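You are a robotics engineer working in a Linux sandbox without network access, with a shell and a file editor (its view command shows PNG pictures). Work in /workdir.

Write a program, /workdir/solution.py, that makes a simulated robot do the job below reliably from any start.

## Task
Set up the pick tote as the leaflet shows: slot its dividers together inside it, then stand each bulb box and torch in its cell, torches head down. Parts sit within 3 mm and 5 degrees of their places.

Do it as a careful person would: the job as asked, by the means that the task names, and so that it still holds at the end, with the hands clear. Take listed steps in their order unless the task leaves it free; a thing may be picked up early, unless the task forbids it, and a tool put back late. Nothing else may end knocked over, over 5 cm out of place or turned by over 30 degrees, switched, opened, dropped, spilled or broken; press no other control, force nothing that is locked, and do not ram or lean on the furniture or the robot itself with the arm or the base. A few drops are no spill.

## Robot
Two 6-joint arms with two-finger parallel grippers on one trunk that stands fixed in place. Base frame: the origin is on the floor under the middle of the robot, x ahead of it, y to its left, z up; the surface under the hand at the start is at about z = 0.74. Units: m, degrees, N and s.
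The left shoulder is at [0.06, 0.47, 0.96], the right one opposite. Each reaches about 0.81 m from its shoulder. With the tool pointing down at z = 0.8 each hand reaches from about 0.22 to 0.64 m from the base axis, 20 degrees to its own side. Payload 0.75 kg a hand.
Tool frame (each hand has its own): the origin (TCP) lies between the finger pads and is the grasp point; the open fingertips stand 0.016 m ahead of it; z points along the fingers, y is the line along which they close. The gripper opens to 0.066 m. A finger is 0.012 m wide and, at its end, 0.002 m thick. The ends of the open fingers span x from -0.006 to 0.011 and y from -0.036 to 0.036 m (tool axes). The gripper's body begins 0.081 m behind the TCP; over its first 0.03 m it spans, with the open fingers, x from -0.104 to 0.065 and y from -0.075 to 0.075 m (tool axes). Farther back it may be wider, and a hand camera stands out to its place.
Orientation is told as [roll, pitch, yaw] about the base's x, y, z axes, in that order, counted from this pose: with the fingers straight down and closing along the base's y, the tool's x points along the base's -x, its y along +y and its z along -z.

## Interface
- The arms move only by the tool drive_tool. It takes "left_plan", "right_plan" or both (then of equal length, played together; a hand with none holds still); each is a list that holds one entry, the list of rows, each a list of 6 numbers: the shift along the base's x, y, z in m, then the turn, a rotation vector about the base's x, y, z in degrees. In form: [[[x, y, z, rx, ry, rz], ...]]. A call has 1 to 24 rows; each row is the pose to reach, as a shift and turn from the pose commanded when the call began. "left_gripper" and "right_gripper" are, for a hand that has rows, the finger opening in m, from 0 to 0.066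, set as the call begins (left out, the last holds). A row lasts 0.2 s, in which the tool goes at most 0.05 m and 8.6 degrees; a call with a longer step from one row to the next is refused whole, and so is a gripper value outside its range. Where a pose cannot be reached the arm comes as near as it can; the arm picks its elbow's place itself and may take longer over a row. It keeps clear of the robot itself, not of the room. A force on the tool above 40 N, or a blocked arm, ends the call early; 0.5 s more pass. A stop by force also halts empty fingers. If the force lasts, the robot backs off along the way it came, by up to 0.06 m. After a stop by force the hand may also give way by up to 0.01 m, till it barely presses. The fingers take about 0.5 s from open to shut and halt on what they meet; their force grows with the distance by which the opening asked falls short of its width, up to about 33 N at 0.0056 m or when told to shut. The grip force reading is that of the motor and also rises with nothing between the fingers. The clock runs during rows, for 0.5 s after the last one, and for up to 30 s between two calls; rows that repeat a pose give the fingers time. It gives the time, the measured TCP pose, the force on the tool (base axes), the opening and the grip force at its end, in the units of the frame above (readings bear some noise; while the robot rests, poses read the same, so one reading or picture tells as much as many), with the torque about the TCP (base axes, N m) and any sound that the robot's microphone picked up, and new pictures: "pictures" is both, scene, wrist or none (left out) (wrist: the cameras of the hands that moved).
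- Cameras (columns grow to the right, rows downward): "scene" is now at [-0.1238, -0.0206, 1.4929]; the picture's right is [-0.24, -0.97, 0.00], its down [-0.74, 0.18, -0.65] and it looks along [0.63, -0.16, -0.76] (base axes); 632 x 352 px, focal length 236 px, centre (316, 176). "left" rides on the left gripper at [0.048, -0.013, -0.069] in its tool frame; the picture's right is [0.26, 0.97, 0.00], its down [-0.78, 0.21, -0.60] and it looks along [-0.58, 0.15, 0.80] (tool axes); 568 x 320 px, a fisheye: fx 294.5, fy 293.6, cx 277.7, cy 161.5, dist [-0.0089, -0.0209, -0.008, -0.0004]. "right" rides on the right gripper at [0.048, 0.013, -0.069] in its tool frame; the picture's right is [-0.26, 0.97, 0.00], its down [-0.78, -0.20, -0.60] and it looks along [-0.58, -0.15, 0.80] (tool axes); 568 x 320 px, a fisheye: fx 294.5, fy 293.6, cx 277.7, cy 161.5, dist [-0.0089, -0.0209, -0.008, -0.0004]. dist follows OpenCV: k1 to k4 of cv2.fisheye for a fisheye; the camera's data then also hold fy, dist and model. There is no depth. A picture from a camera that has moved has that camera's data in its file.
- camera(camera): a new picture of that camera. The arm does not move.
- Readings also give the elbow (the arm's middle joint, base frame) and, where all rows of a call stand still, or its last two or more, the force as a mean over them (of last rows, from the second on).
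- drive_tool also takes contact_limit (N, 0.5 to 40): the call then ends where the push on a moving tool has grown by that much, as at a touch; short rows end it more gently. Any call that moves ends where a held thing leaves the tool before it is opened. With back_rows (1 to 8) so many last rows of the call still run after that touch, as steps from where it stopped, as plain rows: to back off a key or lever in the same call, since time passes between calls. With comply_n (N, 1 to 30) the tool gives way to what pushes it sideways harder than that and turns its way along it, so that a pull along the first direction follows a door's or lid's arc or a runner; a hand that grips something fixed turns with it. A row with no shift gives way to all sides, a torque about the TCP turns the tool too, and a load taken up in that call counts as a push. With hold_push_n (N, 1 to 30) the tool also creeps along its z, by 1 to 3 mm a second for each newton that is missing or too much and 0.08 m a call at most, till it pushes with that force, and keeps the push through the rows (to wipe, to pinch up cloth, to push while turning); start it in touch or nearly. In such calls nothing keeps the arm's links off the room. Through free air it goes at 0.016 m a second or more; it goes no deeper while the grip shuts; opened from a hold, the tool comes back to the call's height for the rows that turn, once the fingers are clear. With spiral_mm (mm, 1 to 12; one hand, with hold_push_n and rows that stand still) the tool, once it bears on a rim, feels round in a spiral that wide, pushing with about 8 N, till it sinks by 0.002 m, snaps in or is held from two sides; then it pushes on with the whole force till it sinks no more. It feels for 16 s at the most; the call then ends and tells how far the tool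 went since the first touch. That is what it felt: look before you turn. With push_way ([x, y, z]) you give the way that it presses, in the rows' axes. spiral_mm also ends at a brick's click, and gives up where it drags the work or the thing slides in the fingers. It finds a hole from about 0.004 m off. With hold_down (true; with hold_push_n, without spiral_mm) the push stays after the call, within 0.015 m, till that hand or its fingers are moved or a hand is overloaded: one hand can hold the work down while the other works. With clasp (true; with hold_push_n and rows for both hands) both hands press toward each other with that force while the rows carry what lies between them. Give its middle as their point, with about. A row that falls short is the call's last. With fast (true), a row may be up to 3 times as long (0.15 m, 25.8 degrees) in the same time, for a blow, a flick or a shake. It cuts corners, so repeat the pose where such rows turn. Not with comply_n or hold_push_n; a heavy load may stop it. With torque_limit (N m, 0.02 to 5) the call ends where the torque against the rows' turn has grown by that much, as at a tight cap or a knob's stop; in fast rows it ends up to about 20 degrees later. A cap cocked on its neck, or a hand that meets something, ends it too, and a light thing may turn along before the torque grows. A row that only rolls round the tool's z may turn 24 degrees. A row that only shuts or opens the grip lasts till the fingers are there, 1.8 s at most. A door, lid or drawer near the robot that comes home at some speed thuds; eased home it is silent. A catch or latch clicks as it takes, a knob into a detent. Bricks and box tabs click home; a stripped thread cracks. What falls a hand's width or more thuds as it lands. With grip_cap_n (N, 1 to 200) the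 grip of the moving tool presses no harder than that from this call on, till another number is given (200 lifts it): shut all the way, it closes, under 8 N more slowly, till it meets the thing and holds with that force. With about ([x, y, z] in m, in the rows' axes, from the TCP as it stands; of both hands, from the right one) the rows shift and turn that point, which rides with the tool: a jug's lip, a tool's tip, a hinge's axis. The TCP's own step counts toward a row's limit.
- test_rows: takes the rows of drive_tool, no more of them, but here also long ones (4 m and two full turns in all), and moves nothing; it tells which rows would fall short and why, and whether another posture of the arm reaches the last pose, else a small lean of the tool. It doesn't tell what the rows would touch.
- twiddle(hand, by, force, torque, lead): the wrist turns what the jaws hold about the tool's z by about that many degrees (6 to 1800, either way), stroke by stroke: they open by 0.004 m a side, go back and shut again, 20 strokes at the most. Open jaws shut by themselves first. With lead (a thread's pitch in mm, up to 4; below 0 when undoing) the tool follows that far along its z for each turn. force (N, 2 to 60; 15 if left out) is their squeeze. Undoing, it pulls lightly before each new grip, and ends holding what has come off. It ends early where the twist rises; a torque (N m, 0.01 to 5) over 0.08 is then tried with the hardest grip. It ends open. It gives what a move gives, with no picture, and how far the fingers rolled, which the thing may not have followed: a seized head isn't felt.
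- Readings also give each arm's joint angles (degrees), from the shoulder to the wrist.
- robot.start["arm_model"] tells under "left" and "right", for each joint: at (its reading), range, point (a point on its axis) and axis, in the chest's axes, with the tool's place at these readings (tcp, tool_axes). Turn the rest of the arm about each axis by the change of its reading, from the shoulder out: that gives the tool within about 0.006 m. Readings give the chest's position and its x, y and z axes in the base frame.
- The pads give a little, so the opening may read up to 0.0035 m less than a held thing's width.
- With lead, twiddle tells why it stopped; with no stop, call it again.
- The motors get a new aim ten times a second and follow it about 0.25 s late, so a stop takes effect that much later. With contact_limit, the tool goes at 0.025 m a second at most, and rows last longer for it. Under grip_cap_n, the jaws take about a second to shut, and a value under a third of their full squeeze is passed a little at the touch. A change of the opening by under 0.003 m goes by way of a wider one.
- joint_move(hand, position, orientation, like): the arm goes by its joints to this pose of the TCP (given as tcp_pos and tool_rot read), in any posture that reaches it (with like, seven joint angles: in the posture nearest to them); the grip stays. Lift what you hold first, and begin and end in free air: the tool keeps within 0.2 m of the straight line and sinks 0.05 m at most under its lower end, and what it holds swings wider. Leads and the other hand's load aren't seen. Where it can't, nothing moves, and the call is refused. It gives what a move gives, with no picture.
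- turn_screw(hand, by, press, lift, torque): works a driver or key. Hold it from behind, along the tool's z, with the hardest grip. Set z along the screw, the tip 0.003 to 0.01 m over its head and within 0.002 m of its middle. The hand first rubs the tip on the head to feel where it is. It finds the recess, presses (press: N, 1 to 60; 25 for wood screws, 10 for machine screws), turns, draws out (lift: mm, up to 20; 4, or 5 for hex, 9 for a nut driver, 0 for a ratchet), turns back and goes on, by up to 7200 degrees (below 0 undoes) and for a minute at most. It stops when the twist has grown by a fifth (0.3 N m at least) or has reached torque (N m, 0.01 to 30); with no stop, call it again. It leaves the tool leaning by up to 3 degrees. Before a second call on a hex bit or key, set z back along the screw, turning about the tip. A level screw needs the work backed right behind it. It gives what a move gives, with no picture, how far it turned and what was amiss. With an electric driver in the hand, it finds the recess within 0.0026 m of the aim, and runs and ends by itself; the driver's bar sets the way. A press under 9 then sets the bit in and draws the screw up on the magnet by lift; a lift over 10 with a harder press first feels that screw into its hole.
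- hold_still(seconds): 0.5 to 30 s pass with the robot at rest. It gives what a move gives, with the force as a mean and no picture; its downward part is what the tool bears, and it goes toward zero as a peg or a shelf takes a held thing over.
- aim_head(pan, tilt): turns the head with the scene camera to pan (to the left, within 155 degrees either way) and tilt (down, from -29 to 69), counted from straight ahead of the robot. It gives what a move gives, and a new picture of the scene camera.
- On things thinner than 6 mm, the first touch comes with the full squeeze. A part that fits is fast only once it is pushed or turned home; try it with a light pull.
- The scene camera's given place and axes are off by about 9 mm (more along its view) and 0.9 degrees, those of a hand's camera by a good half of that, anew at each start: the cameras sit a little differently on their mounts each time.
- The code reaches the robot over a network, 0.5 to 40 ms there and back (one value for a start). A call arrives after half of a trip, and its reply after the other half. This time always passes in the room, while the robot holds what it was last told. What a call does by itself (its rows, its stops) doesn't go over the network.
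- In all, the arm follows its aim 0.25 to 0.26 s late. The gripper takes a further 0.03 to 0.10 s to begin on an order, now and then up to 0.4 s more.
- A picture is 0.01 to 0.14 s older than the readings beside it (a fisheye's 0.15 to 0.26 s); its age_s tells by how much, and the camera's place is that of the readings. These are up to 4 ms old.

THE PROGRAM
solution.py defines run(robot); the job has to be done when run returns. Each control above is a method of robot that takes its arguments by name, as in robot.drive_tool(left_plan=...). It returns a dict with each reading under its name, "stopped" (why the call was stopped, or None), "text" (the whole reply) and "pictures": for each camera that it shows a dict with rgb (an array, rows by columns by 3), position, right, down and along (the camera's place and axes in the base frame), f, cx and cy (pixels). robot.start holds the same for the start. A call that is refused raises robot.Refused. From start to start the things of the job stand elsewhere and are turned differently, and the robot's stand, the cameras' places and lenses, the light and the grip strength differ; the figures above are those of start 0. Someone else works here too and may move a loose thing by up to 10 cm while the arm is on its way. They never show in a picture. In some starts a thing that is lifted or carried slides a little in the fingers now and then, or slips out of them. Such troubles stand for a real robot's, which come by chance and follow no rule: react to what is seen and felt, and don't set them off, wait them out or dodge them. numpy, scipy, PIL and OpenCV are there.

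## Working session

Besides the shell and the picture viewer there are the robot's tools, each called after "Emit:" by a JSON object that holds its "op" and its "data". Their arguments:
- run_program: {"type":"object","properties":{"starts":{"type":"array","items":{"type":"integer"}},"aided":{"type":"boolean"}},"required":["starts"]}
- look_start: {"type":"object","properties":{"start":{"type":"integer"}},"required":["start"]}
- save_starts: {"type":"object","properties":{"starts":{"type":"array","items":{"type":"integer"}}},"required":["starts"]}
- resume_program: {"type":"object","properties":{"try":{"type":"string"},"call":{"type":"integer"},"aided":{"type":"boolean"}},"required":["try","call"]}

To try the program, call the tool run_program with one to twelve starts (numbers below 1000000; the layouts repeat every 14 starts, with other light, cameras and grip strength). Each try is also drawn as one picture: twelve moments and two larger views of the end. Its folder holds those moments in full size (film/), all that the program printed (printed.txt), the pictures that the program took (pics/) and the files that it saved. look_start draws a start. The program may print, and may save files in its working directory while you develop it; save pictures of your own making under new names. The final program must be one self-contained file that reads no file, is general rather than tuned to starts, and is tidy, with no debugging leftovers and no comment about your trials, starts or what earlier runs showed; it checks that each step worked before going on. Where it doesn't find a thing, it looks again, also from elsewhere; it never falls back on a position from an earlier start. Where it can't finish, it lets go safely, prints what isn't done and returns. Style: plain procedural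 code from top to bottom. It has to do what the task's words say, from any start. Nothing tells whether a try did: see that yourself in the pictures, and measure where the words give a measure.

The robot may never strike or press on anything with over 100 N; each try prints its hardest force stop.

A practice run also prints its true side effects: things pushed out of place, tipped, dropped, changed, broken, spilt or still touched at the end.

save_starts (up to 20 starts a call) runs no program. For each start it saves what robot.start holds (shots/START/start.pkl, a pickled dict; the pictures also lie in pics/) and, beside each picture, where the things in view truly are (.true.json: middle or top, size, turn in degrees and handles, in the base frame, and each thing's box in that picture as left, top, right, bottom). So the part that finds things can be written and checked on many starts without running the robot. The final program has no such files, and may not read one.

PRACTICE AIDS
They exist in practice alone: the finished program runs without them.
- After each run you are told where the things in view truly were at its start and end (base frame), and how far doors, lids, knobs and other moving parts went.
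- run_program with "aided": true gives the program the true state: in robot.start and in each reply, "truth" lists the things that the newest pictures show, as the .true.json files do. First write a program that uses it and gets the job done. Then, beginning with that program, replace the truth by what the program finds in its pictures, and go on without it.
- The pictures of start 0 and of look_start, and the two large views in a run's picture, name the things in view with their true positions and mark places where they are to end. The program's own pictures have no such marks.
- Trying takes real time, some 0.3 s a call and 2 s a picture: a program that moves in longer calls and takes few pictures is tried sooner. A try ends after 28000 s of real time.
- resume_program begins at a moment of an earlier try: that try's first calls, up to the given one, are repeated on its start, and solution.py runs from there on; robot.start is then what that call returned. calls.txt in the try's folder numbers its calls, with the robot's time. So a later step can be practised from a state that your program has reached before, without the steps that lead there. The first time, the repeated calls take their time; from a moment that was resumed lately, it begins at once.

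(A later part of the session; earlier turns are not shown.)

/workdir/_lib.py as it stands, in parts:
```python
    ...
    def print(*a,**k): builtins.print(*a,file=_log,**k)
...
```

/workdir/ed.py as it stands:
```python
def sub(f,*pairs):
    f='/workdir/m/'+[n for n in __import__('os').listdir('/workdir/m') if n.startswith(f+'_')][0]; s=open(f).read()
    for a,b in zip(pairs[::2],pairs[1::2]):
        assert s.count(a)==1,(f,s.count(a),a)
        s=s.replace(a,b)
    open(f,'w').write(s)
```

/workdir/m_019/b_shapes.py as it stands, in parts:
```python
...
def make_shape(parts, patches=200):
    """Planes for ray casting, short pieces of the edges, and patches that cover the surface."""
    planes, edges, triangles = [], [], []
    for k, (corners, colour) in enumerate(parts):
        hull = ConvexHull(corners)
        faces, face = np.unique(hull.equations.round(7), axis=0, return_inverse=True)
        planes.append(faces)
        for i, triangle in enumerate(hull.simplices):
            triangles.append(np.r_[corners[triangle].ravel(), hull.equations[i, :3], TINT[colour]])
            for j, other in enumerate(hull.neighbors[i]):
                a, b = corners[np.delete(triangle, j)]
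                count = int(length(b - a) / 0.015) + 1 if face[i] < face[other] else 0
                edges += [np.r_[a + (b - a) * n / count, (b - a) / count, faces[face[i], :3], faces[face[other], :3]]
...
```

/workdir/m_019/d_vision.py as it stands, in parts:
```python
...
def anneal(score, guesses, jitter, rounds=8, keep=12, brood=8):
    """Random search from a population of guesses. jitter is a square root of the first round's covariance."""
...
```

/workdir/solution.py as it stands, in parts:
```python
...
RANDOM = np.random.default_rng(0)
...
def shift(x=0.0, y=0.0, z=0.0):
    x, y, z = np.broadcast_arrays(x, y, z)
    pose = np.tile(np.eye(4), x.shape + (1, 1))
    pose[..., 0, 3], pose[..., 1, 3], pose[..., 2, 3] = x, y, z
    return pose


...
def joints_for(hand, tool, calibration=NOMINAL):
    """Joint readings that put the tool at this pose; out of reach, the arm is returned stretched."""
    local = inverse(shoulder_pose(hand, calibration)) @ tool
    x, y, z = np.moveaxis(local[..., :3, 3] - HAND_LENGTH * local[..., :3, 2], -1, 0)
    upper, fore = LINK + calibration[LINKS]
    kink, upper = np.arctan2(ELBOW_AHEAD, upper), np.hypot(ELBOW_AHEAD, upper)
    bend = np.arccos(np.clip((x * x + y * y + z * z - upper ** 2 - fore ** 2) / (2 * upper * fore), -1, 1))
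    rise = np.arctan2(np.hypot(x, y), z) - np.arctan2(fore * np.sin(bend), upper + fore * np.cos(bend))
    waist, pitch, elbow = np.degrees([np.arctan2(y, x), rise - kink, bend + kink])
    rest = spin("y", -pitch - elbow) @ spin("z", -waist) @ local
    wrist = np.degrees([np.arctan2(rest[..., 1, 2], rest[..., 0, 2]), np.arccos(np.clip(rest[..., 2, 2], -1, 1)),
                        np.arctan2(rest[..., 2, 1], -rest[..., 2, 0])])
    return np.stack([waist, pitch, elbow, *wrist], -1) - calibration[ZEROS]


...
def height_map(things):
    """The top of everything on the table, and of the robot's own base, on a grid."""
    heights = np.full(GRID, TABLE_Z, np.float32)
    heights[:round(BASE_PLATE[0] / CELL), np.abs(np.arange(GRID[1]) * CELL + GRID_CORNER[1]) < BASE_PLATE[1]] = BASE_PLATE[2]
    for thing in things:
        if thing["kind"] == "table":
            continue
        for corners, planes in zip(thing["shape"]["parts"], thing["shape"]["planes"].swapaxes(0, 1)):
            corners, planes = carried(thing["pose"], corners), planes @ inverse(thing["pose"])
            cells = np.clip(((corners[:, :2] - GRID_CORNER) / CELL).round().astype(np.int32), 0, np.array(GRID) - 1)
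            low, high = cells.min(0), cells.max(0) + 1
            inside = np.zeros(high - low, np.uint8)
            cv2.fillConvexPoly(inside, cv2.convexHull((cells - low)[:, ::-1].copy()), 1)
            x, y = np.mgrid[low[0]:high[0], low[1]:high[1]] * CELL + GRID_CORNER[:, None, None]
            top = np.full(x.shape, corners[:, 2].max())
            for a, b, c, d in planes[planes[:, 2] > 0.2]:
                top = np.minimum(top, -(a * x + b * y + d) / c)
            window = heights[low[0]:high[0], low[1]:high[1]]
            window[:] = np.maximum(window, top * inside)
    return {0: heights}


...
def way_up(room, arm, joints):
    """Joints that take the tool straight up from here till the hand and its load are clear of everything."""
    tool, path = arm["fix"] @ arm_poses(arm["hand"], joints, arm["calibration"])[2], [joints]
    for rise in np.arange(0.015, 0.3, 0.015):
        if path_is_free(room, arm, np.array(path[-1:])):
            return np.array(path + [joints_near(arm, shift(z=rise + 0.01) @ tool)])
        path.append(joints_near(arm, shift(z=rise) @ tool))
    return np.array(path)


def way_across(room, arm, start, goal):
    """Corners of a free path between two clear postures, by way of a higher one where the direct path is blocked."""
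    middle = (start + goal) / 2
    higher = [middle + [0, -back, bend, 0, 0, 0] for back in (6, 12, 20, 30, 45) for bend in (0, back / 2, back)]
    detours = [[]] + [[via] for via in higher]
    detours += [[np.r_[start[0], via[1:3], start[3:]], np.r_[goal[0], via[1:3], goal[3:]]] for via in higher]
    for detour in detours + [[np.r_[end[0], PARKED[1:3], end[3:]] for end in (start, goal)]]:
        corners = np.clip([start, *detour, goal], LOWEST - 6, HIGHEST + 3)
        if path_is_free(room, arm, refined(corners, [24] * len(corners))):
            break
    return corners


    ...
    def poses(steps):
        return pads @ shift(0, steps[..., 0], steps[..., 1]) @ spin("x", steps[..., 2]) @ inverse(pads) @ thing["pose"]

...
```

```bash
cd /workdir && cat m/j_handle.py
```

```text
# ---------------------------------------------------------------- keeping track of things

def doubt_about(pivot, pose, *sigmas):
    """The covariance of a pose, from deviations along and about the axes of another pose."""
    axes, lever = pivot[:3, :3], pose[:3, 3] - pivot[:3, 3]
    slopes = np.block([[axes, np.cross(axes.T, lever).T], [np.zeros((3, 3)), axes]])
    return slopes @ spread(*sigmas) @ slopes.T


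def best_match(mover, views, targets, things, root, reach=36):
    """The pose near that of a thing or a view that puts most edges of the targets on edges in the views.

    root is a square root of the mover's doubt.
    """
    edges = [expected_edges(view, targets, things) for view in views]
    found = np.vstack([np.minimum(edge_profiles(view, e, reach)[1] / (0.6 * e["contrast"][:, None]), 1) for view, e in zip(views, edges)])
    slopes = np.vstack([edge_slopes(view, e, mover["pose"][:3, 3]) for view, e in zip(views, edges)]) @ root
    steps, rows = 1.2 * RANDOM.normal(size=(2000, 6)), np.arange(len(found))
    if not len(rows):
        return mover["pose"]
    for width, jitter in ((7, 0.5), (3, 0.15)):
        near = cv2.blur(cv2.dilate(found, np.ones((1, width))), (width, 1))
        steps = anneal(lambda steps: near[rows, np.clip(steps @ slopes.T + reach + 0.5, 0, 2 * reach).astype(int)].mean(1)
                       - 0.004 * (steps * steps).sum(1), steps, jitter * np.eye(6), 7, 20, 12)[0][None]
    return nudge(mover["pose"], root @ steps[0] * (-1 if "image" in mover else 1))


def track(thing, views, things, doubt):
    """Fits a thing anew: close to where it was, or, where that fits clearly better, anywhere within its doubt.

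    Returns the share of its edges that agree, or None if too few of them are in view.
    """
    prior, root = thing["pose"], np.linalg.cholesky(doubt)
    best, merit, share, seen = prior, -1, 0, 0
    for attempt in range(6):
        if attempt > 1:
            thing["pose"] = prior if attempt == 2 else nudge(prior, root @ RANDOM.normal(size=6))
            thing["pose"] = best_match(thing, views, [thing], things, root)
        if attempt == 0:
            agree, expected, _ = fit_edges(thing, views, [thing], things, doubt / 36, (3, 2, 2))
        else:
            agree, expected, _ = fit_edges(thing, views, [thing], things, doubt, (12, 7, 4, 2, 2) if attempt == 1 else (6, 3, 2, 2), prior)
        print("      track", thing["colour"], "%d/%d" % (agree, expected), (offset(thing["pose"], prior) * U).round(1))  #DBG
        value = agree / (expected + 5) - 0.015 * length(np.linalg.solve(root, offset(thing["pose"], prior))) - 0.025 * (attempt > 0)
        if value > merit:
            best, merit, share, seen = thing["pose"], value, agree / (expected + 5), expected
        if seen < 20 or (attempt and share > (0.85 if attempt == 1 else 0.65)):
            break
    thing["pose"] = best if share > 0.3 and seen >= 20 else prior
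    return share if seen >= 20 else None


def is_gone(thing, view, things):
    """Whether a view shows the bare table or board where a box or torch should be."""
    shape, eye = thing["shape"], view["pose"][:3, 3]
    coloured = AGREEMENT[shape["point_tints"], LOOKS.index(thing["colour"])] > 0
    points, normals = carried(thing["pose"], shape["points"][coloured]), shape["normals"][coloured] @ thing["pose"][:3, :3].T
    rays = unit(points - eye)
    seen = (cast(things, eye, rays)[0] > length(points - eye) - 0.003) & (rays @ view["pose"][:3, 2] > 0.3)
    area = (seen * np.maximum(-(rays * normals).sum(1), 0) * shape["patch"]) @ sample(view["looks"], project(view, points))
    own, bare = area[LOOKS.index(thing["colour"])], area[LOOKS.index("wood")] + area[LOOKS.index("grey")]
    return bare > 0.0005 and bare > 3 * own


def find_again(thing, views, things):
    """Checks that a resting thing is about where it was, and corrects its pose."""
    prior = thing["pose"]
    centre = prior @ shift(z=HEIGHT[thing["kind"]] / 2)
    if thing["kind"] in DIVIDERS:
        fit = track(thing, views, things, doubt_about(centre, prior, 0.6, 2, 1, 1, 2, 0.6))
        return fit is None or fit > 0.3
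    upright_fit = lean(prior) < 1 and track(thing, views, things, spread(3, 3, 0.3, 0.05, 0.05, 5)) or 0
    if upright_fit < 0.6:
        upright, thing["pose"] = thing["pose"], prior
        fit = track(thing, views, things, doubt_about(centre, prior, 3, 3, 3, 3, 3, 5))
        if fit is None or max(fit, upright_fit) < 0.3:
            return fit is None
        if fit < upright_fit + 0.1:
            thing["pose"] = upright
        else:
            sharpen(thing, views, things, spread(1, 1, 1, 1, 1, 2))
    return not is_gone(thing, views[-1], things)


def move_tote(things, pose):
    """Puts the tote at a level pose, and what stands in it along with it."""
    tote = of_kind(things, "tote")[0]
    motion = shift(*pose[:2, 3], BOARD_Z) @ spin("z", heading(pose)) @ inverse(tote["pose"])
    for thing in things:
        if thing is tote or thing["placed"]:
            thing["pose"] = motion @ thing["pose"]


def follow_tote(view, things, play=1.0, reaches=(5, 3, 2)):
    """The tote stands loose, so it is measured anew in every view. Returns False if it is clearly not near where it was."""
    tote, seen, pushed = of_kind(things, "tote")[0], dict(view), dict(view)
    targets = [tote] + [thing for thing in of_kind(things, *DIVIDERS) if thing["placed"]]
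    doubt = doubt_about(tote["pose"], view["pose"], 1.2 * play, 1.2 * play, 0.2, 0.05, 0.05, 0.6 * play)
    agree, expected, _ = fit_edges(seen, [seen], targets, things, doubt, reaches)
    if expected >= 60 and agree < 0.55 * expected:
        doubt = doubt_about(tote["pose"], view["pose"], 10, 10, 0.5, 0.1, 0.1, 4)
        for _ in range(2):
            pushed["pose"] = best_match(pushed, [pushed], targets, things, np.linalg.cholesky(doubt), 60)
        wide = fit_edges(pushed, [pushed], targets, things, doubt, (5, 3, 2))
        print("   wide %d/%d" % wide[:2], "%d/%d" % (agree, expected))  #DBG
        if wide[0] > max(40, 0.55 * wide[1], 1.4 * agree):
            seen, (agree, expected, _) = pushed, wide
    print("   tote %d/%d" % (agree, expected), (offset(view["pose"] @ inverse(seen["pose"]) @ tote["pose"], of_kind(things, "board")[0]["pose"] @ shift(TOTE_AHEAD)) * U).round(1))  #DBG
    if agree > max(30, 0.5 * expected):
        move_tote(things, view["pose"] @ inverse(seen["pose"]) @ tote["pose"])
    return expected < 60 or agree > 0.4 * expected


def match_face(thing, side, pads):
    """The pose, slid in its plane and swung about pads, in which a divider covers the evenly coloured face in a side view."""
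    def rings(margin):
        y, z = thing["shape"]["corners"][:, 1].max() + margin, 0.025 + margin
        ring = np.linspace([(-y, -z), (y, -z), (y, z), (-y, z)], [(y, -z), (y, z), (-y, z), (-y, -z)], 16).reshape(-1, 2)
        return np.c_[np.zeros(len(ring)), ring + [0, 0.025]]

    def poses(steps):
        return pads @ shift(0, steps[..., 0], steps[..., 1]) @ spin("x", steps[..., 2]) @ inverse(pads) @ thing["pose"]

    def score(steps):
        inner, outer = (sample(alike, project(side, carried(poses(steps), rings(margin)))).mean(1) for margin in (-0.004, 0.004))
        return inner - 0.6 * outer - 0.002 * ((steps / [0.0015, 0.003, 12]) ** 2).sum(1)

    under_pads = project(side, carried(pads, np.array([(0, y, z) for y in (-0.01, -0.005, 0.005, 0.01) for z in (-0.015, -0.02, -0.025)])))
    brightness = side["image"].sum(2, keepdims=True) + 10
    traits = np.dstack([np.log(brightness) / 0.3, side["image"] / brightness / 0.045])
    alike = np.exp(-length(traits - np.median(sample(traits, under_pads), 0)) ** 2)
    alike = cv2.GaussianBlur(np.where(side["clear"], alike - 0.5, 0), (0, 0), 1.5)
    steps, merit = anneal(score, RANDOM.normal(size=(400, 3)) * [0.0015, 0.003, 18], np.diag([0.001, 0.002, 3]))
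    print("      face", steps * [1e3, 1e3, 1], "%.2f" % merit)  #DBG
    return poses(steps)


def track_divider(arm, view, sides, things):
    """A held divider stays flat between the fingers, but may slide and swing in its plane, which only side views show."""
    thing, tool = arm["load"], tool_pose(arm)
    thing["pose"] = flat = tool @ squared(thing, arm["in_hand"], 0)
    fits = [(0.3, flat)]
    pads = shift(*(tool @ shift(*PAD) - flat)[:3, 3]) @ flat
    for side in sides:
        mask_fingers(side, inverse(tool) @ side["pose"], arm["opening"])
        for start, trust in ((flat, 1.15), (match_face(thing, side, pads), 1)):
            thing["pose"] = start
            agree, expected, _ = fit_edges(thing, sides, [thing], things, doubt_about(pads, start, 0.1, 1, 1.5, 1.5, 0.1, 0.1), (3, 2, 2))
            print("      side %d/%d" % (agree, expected), (offset(thing["pose"], flat) * U).round(1))  #DBG
            fits.append((trust * agree / (expected + 40), thing["pose"]))
    thing["pose"] = max(fits, key=lambda fit: fit[0])[1]
    fit_edges(thing, [view] + sides, [thing], things, doubt_about(pads, thing["pose"], 0.4, 0.3, 0.5, 0.3, 0.8, 0.8), (7, 4, 2, 2))
    print("      both", (offset(thing["pose"], flat) * U).round(1))  #DBG


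def track_item(arm, view, things):
    """A held box or torch may slide between the fingers, turn flat between them, or swing far about them if it is knocked."""
    thing, tool = arm["load"], tool_pose(arm)
    pads, flat = tool @ shift(*PAD), tool @ squared(thing, arm["in_hand"], 0)
    share = track(thing, [view], things, doubt_about(pads, thing["pose"], 2.5, 0.6, 3, 1, 4, 1))
    if share is None or share > 0.55:
        return
    fits = [(max(share + 0.25, 0.66), thing["pose"])]
    for swing, skew in ((0, 1), (0, 6), (-14, 1), (14, 1), (-28, 1), (28, 1), (-42, 1), (42, 1)):
        thing["pose"] = pads @ spin("y", swing) @ inverse(pads) @ flat
        fits.append((track(thing, [view], things, doubt_about(pads, thing["pose"], 2.5, 0.6, 3, skew, 4, skew)) or 0, thing["pose"]))
    print("      swings", np.array([fit[0] for fit in fits]))  #DBG
    thing["pose"] = max(fits, key=lambda fit: fit[0])[1]


def look(arm, things):
    """Takes a picture from the hand, and from it corrects where the hand, its load and the tote are."""
    load, tote = arm["load"], of_kind(things, "tote")[0]
    sides = [look(arm["other"], without(things, load))] if arm["watched"] else []
    view, before = raw_view(arm), tote["pose"]
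    mask_fingers(view, camera_mount(arm["hand"], arm["calibration"]), arm["opening"])
    classify(view, arm["neutral"])
    anchor(arm, view, things)
    arm["lost_tote"] = not follow_tote(view, things)
    arm["fix"] = view["pose"] @ inverse(camera_pose(arm["hand"], arm["joints"], arm["calibration"]))
    take_reply(arm, arm["reply"])
    sides = [dict(side, pose=tote["pose"] @ inverse(before) @ side["pose"], any_colour=True) for side in sides]
    dbg_state(arm, view, things, sides)  #DBG
    if holds(arm):
        if load["kind"] in DIVIDERS:
            track_divider(arm, view, sides, things)
        else:
            track_item(arm, view, things)
        arm["in_hand"] = inverse(tool_pose(arm)) @ load["pose"]
    dbg_show(view, things, sides)  #DBG
    return view


def glance(arm, head):
    """A new picture from the head, which has not moved since it took the view head. The arms are masked in it."""
    view = dict(head_view(arm["robot"].camera(camera="scene")["pictures"]["scene"]), pose=head["pose"])
    for limb in (arm, arm["other"]):
        points = limb_points(limb, limb["joints"])
        points = np.vstack([np.linspace(SHOULDER[limb["hand"]], points[0], 8), points])
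        for pixel, depth in zip(project(view, points), (points - view["pose"][:3, 3]) @ view["pose"][:3, 2]):
            if depth > 0.1:
                cv2.circle(view["clear"], tuple(int(c) for c in pixel), int(0.08 * view["focal"][0] / depth), 0, -1)
    classify(view, head["neutral"])
    return view


# ---------------------------------------------------------------- picking up and putting down

def spans(arm, thing):
    """Whether the closed fingers stand as far apart as they do on this thing."""
    return max(THICKNESS[thing["kind"]] - 0.007, 0.0008) < arm["opening"] < THICKNESS[thing["kind"]] + 0.017


def holds(arm):
    return arm["load"] is not None and spans(arm, arm["load"])


def widest_opening(things, thing, tool):
    """The widest opening with which the fingers get to and from this pose past the other things."""
    room, way = height_map(without(things, thing)), tool @ shift(z=np.linspace(0, -BACK_OFF, 5))
    openings = THICKNESS[thing["kind"]] + np.array(FINGER_PLAY)
    return next((opening for opening in openings if not touches(room, way, finger_points(opening), 3).any()), openings[-1])


def squared(thing, in_hand, opening):
    """How a thing sits once the closing fingers have centred it and, as far as their opening tells, turned it flat between them."""
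    side = np.abs(in_hand[1, :2]).argmax()
    across = in_hand[:3, side] * np.sign(in_hand[1, side])
    if thing["kind"] == "torch":
        across = unit(np.array([0, 1, 0]) - in_hand[1, 2] * in_hand[:3, 2])
    turn = np.cross(across, [0, 1, 0]) * ramp(opening - THICKNESS[thing["kind"]], 0.006, 0.0015)
    held = shift(*(in_hand[:3, 3] + in_hand[:3, 2] * ((PAD - in_hand[:3, 3]) @ in_hand[:3, 2])))
    return shift(y=-held[1, 3]) @ nudge(held, np.r_[0, 0, 0, turn]) @ inverse(held) @ in_hand


def reach_for(plan, things, head):
    """Brings the open fingers to a thing, by sight. Returns None, or what went wrong."""
    arm, thing, grip = plan["arm"], plan["thing"], plan["grip"]
    fingers = arm["hand"] + "_gripper"
    travel(arm, things, joints_near(arm, thing["pose"] @ grip @ shift(z=-BACK_OFF)), **{fingers: WIDE_OPEN})
    views, overview = [look(arm, things)], glance(arm, head)
    for item in of_kind(things, *ITEMS):
        item["astray"] = is_gone(item, overview, things) or is_gone(item, views[0], things)
    if any(item["astray"] for item in of_kind(things, *ITEMS)):
        return "something was moved"
    for back in (BACK_OFF, 0.025):
        if not find_again(thing, views, things):
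            thing["astray"] = True
            return "it is not where it was"
        tool = thing["pose"] @ grip
        if not np.isfinite(tool_costs(arm, height_map(without(things, thing)), THICKNESS[thing["kind"]], tool[None])[0]):
            return "the way to it is blocked"
        opening = {fingers: widest_opening(things, thing, tool) if plan["way"] is None else WIDE_OPEN}
        if back == BACK_OFF:
            stopped = come_down(arm, tool @ shift(z=-back), **opening)
            views.append(look(arm, things))
        else:
            stopped = (glide(arm, tool @ shift(z=-back), 0.25, **opening) or settle(arm, tool @ shift(z=-back), PAD[None], 0.0015)
                       or glide(arm, tool, 0.15) or settle(arm, tool, PAD[None], 0.0015, 3))
        if stopped:
            glide(arm, tool @ shift(z=-BACK_OFF), 0.2, free=False)
            return "the hand met something on the way to it"
    return None


def drag(plan):
    """Pinches the thing between the fingers and draws it along the table. It has to be found anew afterwards."""
    arm, thing, start = plan["arm"], plan["thing"], tool_pose(plan["arm"])
    set_fingers(arm, 0)
    print("   pinched", arm["opening"])  #DBG
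    corners = shift(*np.array([0 * UP, 0.008 * UP, plan["way"] + 0.008 * UP, plan["way"] + 0.002 * UP]).T) @ start
    follow(arm, np.vstack([straight(arm, a, b) for a, b in zip(corners, corners[1:])]), 0.15, free=False)
    let_go(arm, WIDE_OPEN)
    thing["pose"], thing["astray"] = shift(*plan["way"]) @ thing["pose"], True


def pick(plan, things):
    """Grips and lifts the thing between the fingers. Returns None, or what went wrong."""
    arm, thing = plan["arm"], plan["thing"]
    opening = min(arm["opening"], WIDE_OPEN)
    set_fingers(arm, 0)
    print("   gripped", arm["opening"], arm["reply"][arm["hand"] + "_gripper_force"], (offset(tool_pose(arm), thing["pose"] @ plan["grip"]) * U).round(1))  #DBG
    if not spans(arm, thing):
        let_go(arm, opening)
        thing["astray"] = True
        return "the fingers missed it"
    in_hand = inverse(tool_pose(arm)) @ thing["pose"]
    arm["load"], arm["in_hand"], thing["placed"] = thing, squared(thing, in_hand, arm["opening"]), False
    glide(arm, shift(z=0.025) @ tool_pose(arm), 0.15, free=False)
    rise(arm, things)
    arm["in_hand"] = squared(thing, in_hand, arm["opening"])
    look(arm, things)
    return None if holds(arm) else "it slipped out"


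def let_go(arm, opening):
    """Opens the fingers and draws them back along themselves."""
    arm.update(load=None, watched=False)
    set_fingers(arm, opening)
    glide(arm, tool_pose(arm) @ shift(z=-BACK_OFF), 0.2, free=False)


def tool_for(arm, base, place, height=0.0):
    """The tool pose that has the load at a height over a place, given in the frame of the thing base."""
    return shift(z=height) @ base["pose"] @ place @ inverse(arm["in_hand"])


def load_miss(arm, tool):
    """How far each corner of the load is from where this tool pose has it."""
    corners = carried(arm["in_hand"], arm["load"]["shape"]["corners"])
    return carried(tool_pose(arm), corners) - carried(tool, corners)


def limb_points(arm, joints):
    """Points along the forearm and at the corners of the hand."""
    elbow, wrist, tool = arm_poses(arm["hand"], joints, arm["calibration"])
    return np.concatenate([np.linspace(elbow[..., :3, 3], wrist[..., :3, 3], 8, axis=-2), carried(tool, HAND_POINTS[::4]), carried(tool, HAND_TIPS)], -2)


def watch(arm, things, base, place):
    """Brings the other hand's camera to where it sees the face of the held divider over a place, if there is such a spot."""
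    other, goal, best = arm["other"], base["pose"] @ place, (-0.3, None)
    taken = limb_points(arm, joints_to(arm, np.stack([tool_for(arm, base, place, height) for height in (0, 0.07, 0.14)]))).reshape(-1, 3)
    target = goal[:3, 3] + 0.075 * UP
    for distance in (0.27, 0.32, 0.37):
        joints, ways = viewpoints(other, things, target, distance)
        merits = np.abs(ways @ goal[:3, 0]) - 2 * distance - 0.0005 * np.abs(joints[:, 5]) - (ways[:, 2] < -0.75)
        for k in np.argsort(-merits)[:40]:
            on_the_way = limb_points(other, np.linspace(other["joints"], joints[k], 6)).reshape(-1, 1, 3)
            if merits[k] > best[0] and length(on_the_way - taken).min() > 0.1:
                best = merits[k], joints[k]
    print("   watch", best)  #DBG
    if best[1] is not None:
        arm["watched"] = not travel(other, things, best[1], **{other["hand"] + "_gripper": WIDE_OPEN})


def can_put(arm, base, place):
    """Whether the hand still holds its load, and can take it down to a place as it sits in the fingers now."""
    return (holds(arm) and not (arm["lost_tote"] and base["kind"] == "tote")
            and all(joint_room(joints_to(arm, tool_for(arm, base, place, height))) > -3 for height in (0, 0.057)))


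def steer(arm, things, base, place, height, tolerance):
    """Brings the load to a height over a place, by sight."""
    for _ in range(4):
        if not can_put(arm, base, place):
            break
        settle(arm, tool_for(arm, base, place, height), carried(arm["in_hand"], arm["load"]["shape"]["corners"]), 0.8 * tolerance)
        look(arm, things)
        miss = length(load_miss(arm, tool_for(arm, base, place, height)) * SIDEWAYS_FIRST).max()
        print("    steer", (offset(arm["load"]["pose"], shift(z=height) @ base["pose"] @ place) * U).round(1), "%.1f" % (1e3 * miss))  #DBG
        if miss < tolerance:
            break


def thread_in(arm, base, place):
    """Lowers a divider past the rim and the ribs in short steps, and works it sideways where it rests on them."""
    lead = np.zeros(3)
    for height in (0.0525, 0.0485, 0.0445, 0.04):
        tool = tool_for(arm, base, place, height)
        for _ in range(5):
            stopped = glide(arm, shift(*lead) @ tool, 0.1, free=False)
            miss = load_miss(arm, tool)
            print("      thread", height, (miss.mean(0) * 1e3).round(1), "%.1f" % (1e3 * length(miss * SIDEWAYS_FIRST).max()), arm["reply"][arm["hand"] + "_contact_force"])  #DBG
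            if stopped or length(miss * SIDEWAYS_FIRST).max() < (0.0012 if height > 0.045 else 0.0018):
                break
            lead = np.clip(lead - 0.4 * miss.mean(0) * [1, 1, 0], -0.002, 0.002)
        if stopped or miss[:, 2].mean() > 0.0035:
            return "caught"
    return None


def lower(arm, things, base, place):
    """Lowers the load in stages to just over a place. Returns False if it caught on something or slipped out."""
    slotted = arm["load"]["kind"] in DIVIDERS
    come_down(arm, tool_for(arm, base, place, 0.057))
    steer(arm, things, base, place, 0.056, 0.0016 if slotted else 0.003)
    for height in (0.04, 0.0035):
        if not can_put(arm, base, place):
            return False
        if slotted and base["kind"] == "tote" and height > 0.01:
            stopped = thread_in(arm, base, place)
        else:
            stopped = glide(arm, tool_for(arm, base, place, height), 0.1, free=not slotted)
        look(arm, things)
        print("    lowered", height, (offset(arm["load"]["pose"], shift(z=height) @ base["pose"] @ place) * U).round(1), arm["reply"][arm["hand"] + "_contact_force"])  #DBG
        if stopped or load_miss(arm, tool_for(arm, base, place, height))[:, 2].max() > 0.005:
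            return False
    if not slotted and length(load_miss(arm, tool_for(arm, base, place, height)) * SIDEWAYS_FIRST).max() > 0.0018:
        steer(arm, things, base, place, height, 0.0018)
    return can_put(arm, base, place)


def put(arm, things, base, place):
    """Sets the load down at a place in the frame of the thing base. Returns None, or what went wrong."""
    thing = arm["load"]
    travel(arm, things, joints_near(arm, tool_for(arm, base, place)))
    if thing["kind"] in DIVIDERS:
        watch(arm, things, base, place)
    look(arm, things)
    if not any(can_put(arm, base, place) and lower(arm, things, base, place) for _ in range(4)):
        return ("it doesn't go in" if can_put(arm, base, place) else "it slipped out" if not holds(arm)
                else "the tote was moved" if arm["lost_tote"] else "its place is out of reach")
    lead = np.zeros(2)
    for again in range(5):
        if again:
            glide(arm, shift(*lead) @ tool_for(arm, base, place, 0.004), 0.1, free=False)
        glide(arm, shift(*lead) @ tool_for(arm, base, place, -0.0015), 0.08, free=False)
        miss = load_miss(arm, tool_for(arm, base, place)).mean(0)[:2]
        print("    down", (offset(thing["pose"], base["pose"] @ place) * U).round(1))  #DBG
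        if thing["kind"] in DIVIDERS or base["kind"] == "board" or length(miss) < 0.001 + 0.0002 * again:
            break
        lead = np.clip(lead - 0.4 * miss, -0.0015, 0.0015)
    opening = widest_opening(things, thing, tool_pose(arm))
    thing["pose"], thing["placed"] = base["pose"] @ place, base["kind"] == "tote"
    let_go(arm, opening)
    thing["astray"] = not find_again(thing, [look(arm, things)], things)
    return "it is not where it was put" if thing["astray"] else None
```

```bash
cd /workdir && cat m/k_task.py
```

```text
# ---------------------------------------------------------------- the job

ORDER = DIVIDERS + ITEMS
MOST_MOVES = 60
NAMES = dict(long="long divider", short="short divider", box="{} bulb box", torch="{} torch")
SWEEP = [(x, y, 0.78) for y in (-0.45, -0.2, 0.05, 0.3, 0.5) for x in (0.33, 0.56)]


def name_of(thing):
    return NAMES[thing["kind"]].format(thing["colour"])


def make_way(arms, arm, things):
    for other in without(arms, arm):
        park(other, things)


def survey(arms):
    """Finds the kit and calibrates both arms against it. Returns the things and the views, the head's first, or None."""
    for pan, tilt in ((0, 48), (0, 56), (-20, 48), (20, 48), (0, 40)):
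        found = find_kit(arms[0]["robot"].aim_head(pan=pan, tilt=tilt)["pictures"]["scene"])
        if found:
            things, views = found[0] + find_surroundings(found[1], found[0]), [found[1]]
            for arm in arms:
                make_way(arms, arm, things)
                views += calibrate_arm(arm, things) or [None]
            if all(views):
                return things, views
            make_way(arms, None, things)
    return None


def look_at(arms, things, point, earlier, distance=0.2):
    """A hand's view of a point, from a direction that the earlier views don't have; none if no hand gets there."""
    seen_from = [unit(point - view["pose"][:3, 3]) for view in earlier if view["lens"] is not None and cropped(view, point, 0.03)]
    others, best = [thing for thing in obstacles(things, None) if not inside([thing], point[None], -0.01)[0]], None
    for arm, reach in itertools.product(arms, (distance, distance + 0.07, distance + 0.15)):
        joints, ways = viewpoints(arm, things, point, reach)
        if len(joints):
            novelty = np.min([length(ways - way) for way in seen_from + [-UP, UP]], 0)
            merits = (np.minimum(novelty, 0.6) - 3 * reach - 0.001 * np.abs(joints - arm["joints"]).max(1)
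                      - (cast(others, point, -ways)[0] < reach))
            if best is None or merits.max() > best[0]:
                best = merits.max(), arm, joints[merits.argmax()]
    if best is None:
        return []
    _, arm, joints = best
    make_way(arms, arm, things)
    travel(arm, things, joints, **{arm["hand"] + "_gripper": WIDE_OPEN})
    return [look(arm, things)]


def locate(item, arms, things, head):
    """Searches for a box or torch: from the head, round its last place, then all over the table. Adds it to things if found."""
    make_way(arms, None, things)
    views = [glance(arms[0], head)]
    for points in ([], [] if item["pose"] is None else [middle(item)] * 2, SWEEP):
        for point in points:
            views += look_at(arms, things, np.array(point), views, 0.28)
        if search_item(item, views, things):
            for _ in range(2):
                views += look_at(arms, things + [item], middle(item), views)
            if search_item(item, views, things):
                things.append(item)
                return True
    return False


def find_tote(arms, things, head):
    """Searches for the tote round its last place, with the head camera."""
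    view, tote = glance(arms[0], head), of_kind(things, "tote")[0]
    patches = scene_patches([tote] + [thing for thing in things if thing["placed"]], view["pose"][:3, 3])
    to_tote = inverse(tote["pose"])
    patches.update(points=carried(to_tote, patches["points"]), normals=patches["normals"] @ to_tote[:3, :3].T)
    x, y = tote["pose"][:2, 3, None] + np.arange(-0.12, 0.13, 0.02)
    move_tote(things, search_flat(view, patches, BOARD_Z, x, y, heading(tote["pose"]) + np.arange(-30, 31, 15))[0])
    follow_tote(view, things, 5, (3, 2, 2))


def misfit(thing, things):
    """How far a thing is from the nearest of its places, as a share of what is allowed."""
    shares = [9.0]
    for goal in goal_poses(things, thing):
        error = inverse(goal) @ thing["pose"]
        period = dict(long=180, short=180, box=90, torch=1e-6)[thing["kind"]]
        turn = abs((heading(error) + period / 2) % period - period / 2)
        centre = error[:3, 3] + (error[:3, 2] - UP) * HEIGHT[thing["kind"]] / 2
        shares.append(max(length(centre) / 0.003, np.hypot(turn, lean(error)) / 5))
    return min(shares)


def set_down(plan, things, head):
    """Puts the load in its place, or else on the way there. Returns None, or what went wrong last."""
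    arm, trouble = plan["arm"], None
    for _ in range(6):
        target = plan_put(arm, things, plan) if holds(arm) else None
        if target is None:
            break
        base = of_kind(things, "tote" if target[1] else "board")[0]
        earlier, trouble = trouble, put(arm, things, base, inverse(base["pose"]) @ target[0])
        arm["watched"] = False
        park(arm["other"], things)
        if arm["load"] is None:
            return trouble or earlier
        print("  put:", trouble)  #DBG
        if trouble == "the tote was moved":
            before = base["pose"]
            park(arm, things)
            find_tote([arm], things, head)
            plan["poses"][0] = base["pose"] @ inverse(before) @ plan["poses"][0]
        elif trouble == "it doesn't go in":
            plan["values"][target[2]] = np.inf
    return trouble or "there is no room to put it down"


def empty_hand(arm, things):
    """After a failure: lowers what the hand still holds onto what lies under it, and lets go."""
    thing = arm["load"]
    if thing is None:
        return
    thing["astray"] = True
    if holds(arm):
        room = height_map(without(things, thing))
        drop = depth_under(room, carried(thing["pose"], thing["shape"]["corners"]), 0).max()
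        glide(arm, shift(z=drop) @ tool_pose(arm), 0.15, free=False)
        let_go(arm, widest_opening(things, thing, tool_pose(arm)))
    arm["load"] = None


def move(plan, arms, things, head):
    """Carries out a plan, and checks where the thing has come to rest."""
    arm, thing = plan["arm"], plan["thing"]
    print("PLAN", name_of(thing), thing["pose"][:3, 3], "lean %d" % lean(thing["pose"]), arm["hand"], "cost %.1f tilt %d" % (plan["cost"], 180 - lean(thing["pose"] @ plan["grip"])), "slant %.2f" % (thing["pose"] @ plan["grip"])[2, 1], plan["way"])  #DBG
    make_way(arms, arm, things)
    trouble = reach_for(plan, things, head)
    if plan["way"] is not None:
        thing["drags"] += 1
        if not trouble:
            drag(plan)
        return
    trouble = trouble or pick(plan, things) or set_down(plan, things, head)
    empty_hand(arm, things)
    print("DONE", trouble, thing["placed"], "misfit %.2f" % misfit(thing, things))  #DBG
    if thing["placed"] and misfit(thing, things) > min(0.65 + 0.05 * thing["retries"], 0.9):
        trouble, thing["placed"], thing["retries"] = trouble or "it is off the middle of its place", False, thing["retries"] + 1
    if trouble:
        print(f"The {name_of(thing)}: {trouble}.")
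        thing["grudge"] = thing["grudge"] + np.zeros((len(arms), len(GRIPS[thing["kind"]])))
        thing["grudge"][plan["choice"]] += 0.7


def inspect_tote(arms, things):
    """Looks at the tote from several sides, and marks the parts that are not in their places."""
    tote, views = of_kind(things, "tote")[0], []
    for y in (0.04, -0.04, 0.0):
        before = tote["pose"]
        new = look_at(arms, things, carried(tote["pose"], np.array([[0, y, 0.09]]))[0], views, 0.25)
        views = [dict(view, pose=tote["pose"] @ inverse(before) @ view["pose"]) for view in views] + new
    for thing in [thing for thing in things if thing["placed"]]:
        thing["astray"] = not find_again(thing, views, things)
        print("CHECK", name_of(thing), thing["astray"], "misfit %.2f" % misfit(thing, things))  #DBG
        thing["placed"] = not thing["astray"] and misfit(thing, things) < min(0.76 + 0.05 * thing["retries"], 0.95)


def set_up_tote(arms, things, parts, head):
    searches = 0
    for _ in range(MOST_MOVES):
        for item in of_kind(parts, *ITEMS):
            if item["astray"] and searches < 20:
                searches, item["placed"], things[:] = searches + 1, False, without(things, item)
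                item["astray"] = not locate(item, arms, things, head)
        if all(part["placed"] for part in parts):
            inspect_tote(arms, things)
        kinds = [kind for kind in ORDER if not all(part["placed"] for part in of_kind(parts, kind))]
        if not kinds:
            return
        groups = [[thing for thing in of_kind(things, kind) if not thing["placed"]] for kind in (kinds[:1] if kinds[0] in DIVIDERS else kinds)]
        plan = next(filter(None, (next_move(arms, things, waiting) for waiting in groups if waiting)), None)
        if plan is not None:
            move(plan, arms, things, head)
        elif searches >= 20 or not any(item["astray"] for item in of_kind(parts, *ITEMS)):
            return


def run(robot):
    arms = [make_arm(robot, hand) for hand in HANDS]
    for arm, other in zip(arms, arms[::-1]):
        arm["other"] = other
        take_aim(arm, PARKED.astype(float))
    set_fingers(arms[0], 0); print("EMPTY", arms[0]["opening"])  #DBG
    scene = survey(arms)
    if scene is None:
        print("Nothing is done: the kit was not found, or the arms could not be calibrated against it.")
        return
    things, views = scene
    items = make_items()
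    find_items(items, views, things)
    parts = of_kind(things, *DIVIDERS) + items
    try:
        set_up_tote(arms, things, parts, views[0])
    except robot.Refused as refusal:
        print("The robot refused a move:", refusal)
    for arm in arms:
        empty_hand(arm, things)
        park(arm, things)
    undone = [name_of(part) for part in parts if not part["placed"]]
    print("Not in place: " + ", ".join(undone) + "." if undone else "The tote is set up.")
```

```bash
cd /workdir && python3 -m pyflakes solution.py 2>&1 | head; cat > lint.py <<'E'
import ast,builtins,sys
src=open('solution.py').read(); t=ast.parse(src)
glob=set(dir(builtins)); defs={}
for n in t.body:
    if isinstance(n,ast.FunctionDef): glob.add(n.name); defs[n.name]=n
    elif isinstance(n,(ast.Import,ast.ImportFrom)):
        for a in n.names: glob.add(a.asname or a.name); defs[a.asname or a.name]=n
    elif isinstance(n,ast.Assign):
        for x in ast.walk(n):
            if isinstance(x,ast.Name) and isinstance(x.ctx,ast.Store) and any(x in list(ast.walk(tt)) for tt in n.targets): glob.add(x.id); defs[x.id]=n
loads={x.id for x in ast.walk(t) if isinstance(x,ast.Name) and isinstance(x.ctx,ast.Load)}
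print('unused globals',[d for d in defs if d not in loads])
names=[n.name for n in t.body if isinstance(n,ast.FunctionDef)]
print('dups',{n for n in names if names.count(n)>1})
for f in t.body:
    if not isinstance(f,ast.FunctionDef): continue
    st={x.id for x in ast.walk(f) if isinstance(x,ast.Name) and isinstance(x.ctx,ast.Store)}|{x.arg for x in ast.walk(f) if isinstance(x,ast.arg)}|{x.name for x in ast.walk(f) if isinstance(x,(ast.FunctionDef,ast.ExceptHandler)) and x is not f and x.name}
    ld={x.id for x in ast.walk(f) if isinstance(x,ast.Name) and isinstance(x.ctx,ast.Load)}
    if ld-st-glob: print(f.name,'undefined',ld-st-glob)
    if st-ld-{'_'}: print(f.name,'unused',st-ld-{'_'})
    if st&set(defs): print(f.name,'shadows',st&set(defs))
print('longest',sorted(((len(l),i+1) for i,l in enumerate(src.splitlines())),reverse=True)[:8])
E
python3 lint.py; sed -n 1208,1240p solution.py
```

```text
python3.13: No module named pyflakes
unused globals ['run']
dups set()
make_shape unused {'k'}
make_shape shadows {'pick'}
joints_for shadows {'rise'}
expected_edges shadows {'spans'}
height_map shadows {'inside'}
way_up shadows {'rise'}
way_across shadows {'middle'}
match_face unused {'merit'}
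longest [(153, 1785), (143, 2056), (143, 943), (142, 1306), (139, 1604), (139, 1521), (138, 1623), (138, 1495)]
    spots = point[:2] + np.mgrid[-1:2, -1:2].reshape(2, -1).T * 0.016
    families = [[(0, 0, roll) for roll in (0, 30, 60)], [(turn, tilt, turn) for turn in range(0, 360, 45) for tilt in (20, 50)]]
    families += [[(turn + side, 92, turn + side) for turn in range(0, 120, 20)] for side in (0, 120, 240)]
    found = []
    for family in families:
        guesses = np.array([(x, y, 0, *angles) for x, y in spots for angles in family])
        found.append(anneal(lambda places: judge(lying_poses(thing, ground, places)) * (1 - 3 * np.abs(places[:, 2])),
                            guesses, np.diag([0.008, 0.008, 0.006, 14, 10, 14]), 7, 6, 6))
    place, value = max(found, key=lambda result: result[1])
    pose = lying_poses(thing, ground, place[None])[0]
    centre = pose @ shift(z=HEIGHT[thing["kind"]] / 2)
    step, value = anneal(lambda steps: judge(nudge(centre, steps) @ inverse(centre) @ pose), np.zeros((1, 6)),
                         np.sqrt(spread(2, 2, 2, 4, 4, 8)), 6, 6, 8)
    pose = nudge(centre, step) @ inverse(centre) @ pose
    return pose, value, value / (judge(pose[None], whole=True)[0] + 1e-6)


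def sharpen(thing, views, things, doubt):
    """Fits a thing to its edges, as standing upright on the ground where it nearly does. Returns the share of edges that agree."""
    views = [view for view in views if cropped(view, middle(thing), 0.06)]
    if not views:
        return 0.0
    agree, expected, _ = fit_edges(thing, views, [thing], things, doubt, (5, 3, 2))
    ground = ground_map(things)
    upright = shift(*middle(thing)) @ spin("z", heading(thing["pose"])) @ shift(z=-HEIGHT[thing["kind"]] / 2)
    standing = rested(thing, ground, upright)
    if lean(thing["pose"]) < 7 and abs(standing[2, 3] - upright[2, 3]) < 0.006:
        thing["pose"] = standing
        agree, expected, _ = fit_edges(thing, views, [thing], things, spread(4, 4, 0.3, 0.1, 0.1, 10), (3, 2))
    return agree / (expected + 5)


def obstacles(things, thing):
```

```bash
cd /workdir && cat ed.py && python3 - <<'E'
from ed import sub
import re
s=open('m/b_shapes.py').read()
s=s.replace("    for k, (corners, colour) in enumerate(parts):\n        hull","    for corners, colour in parts:\n        hull")
s=re.sub(r'\bpick\b','chosen',s)
open('m/b_shapes.py','w').write(s)
sub('c',"    rise = np.arctan2(np.hypot(x, y), z)","    slope = np.arctan2(np.hypot(x, y), z)","rise - kink","slope - kink")
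s=open('m/d_vision.py').read(); s=re.sub(r'\bspans\b','extents',s); open('m/d_vision.py','w').write(s)
sub('e',"inside = np.zeros(high - low","covered = np.zeros(high - low","fillConvexPoly(inside,","fillConvexPoly(covered,","top * inside","top * covered")
sub('f',"for rise in np.arange","for height in np.arange","shift(z=rise + 0.01)","shift(z=height + 0.01)","shift(z=rise)","shift(z=height)",
 "    middle = (start + goal) / 2\n    higher = [middle + [0,","    halfway = (start + goal) / 2\n    higher = [halfway + [0,")
sub('j',"""    steps, merit = anneal(score, RANDOM.normal(size=(400, 3)) * [0.0015, 0.003, 18], np.diag([0.001, 0.002, 3]))
    print("      face", steps * [1e3, 1e3, 1], "%.2f" % merit)  #DBG
    return poses(steps)""","""    return poses(anneal(score, RANDOM.normal(size=(400, 3)) * [0.0015, 0.003, 18], np.diag([0.001, 0.002, 3]))[0])""")
E
python3 build.py final && python3 lint.py && python3 -c "import solution"; df -h /workdir | tail -1
```

```text
def sub(f,*pairs):
    f='/workdir/m/'+[n for n in __import__('os').listdir('/workdir/m') if n.startswith(f+'_')][0]; s=open(f).read()
    for a,b in zip(pairs[::2],pairs[1::2]):
        assert s.count(a)==1,(f,s.count(a),a)
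        s=s.replace(a,b)
    open(f,'w').write(s)
unused globals ['run']
dups set()
longest [(153, 1784), (143, 2055), (143, 943), (142, 1306), (139, 1604), (139, 1521), (138, 1622), (138, 1495)]
/dev/vda        252G   15G   67G  18% /
```

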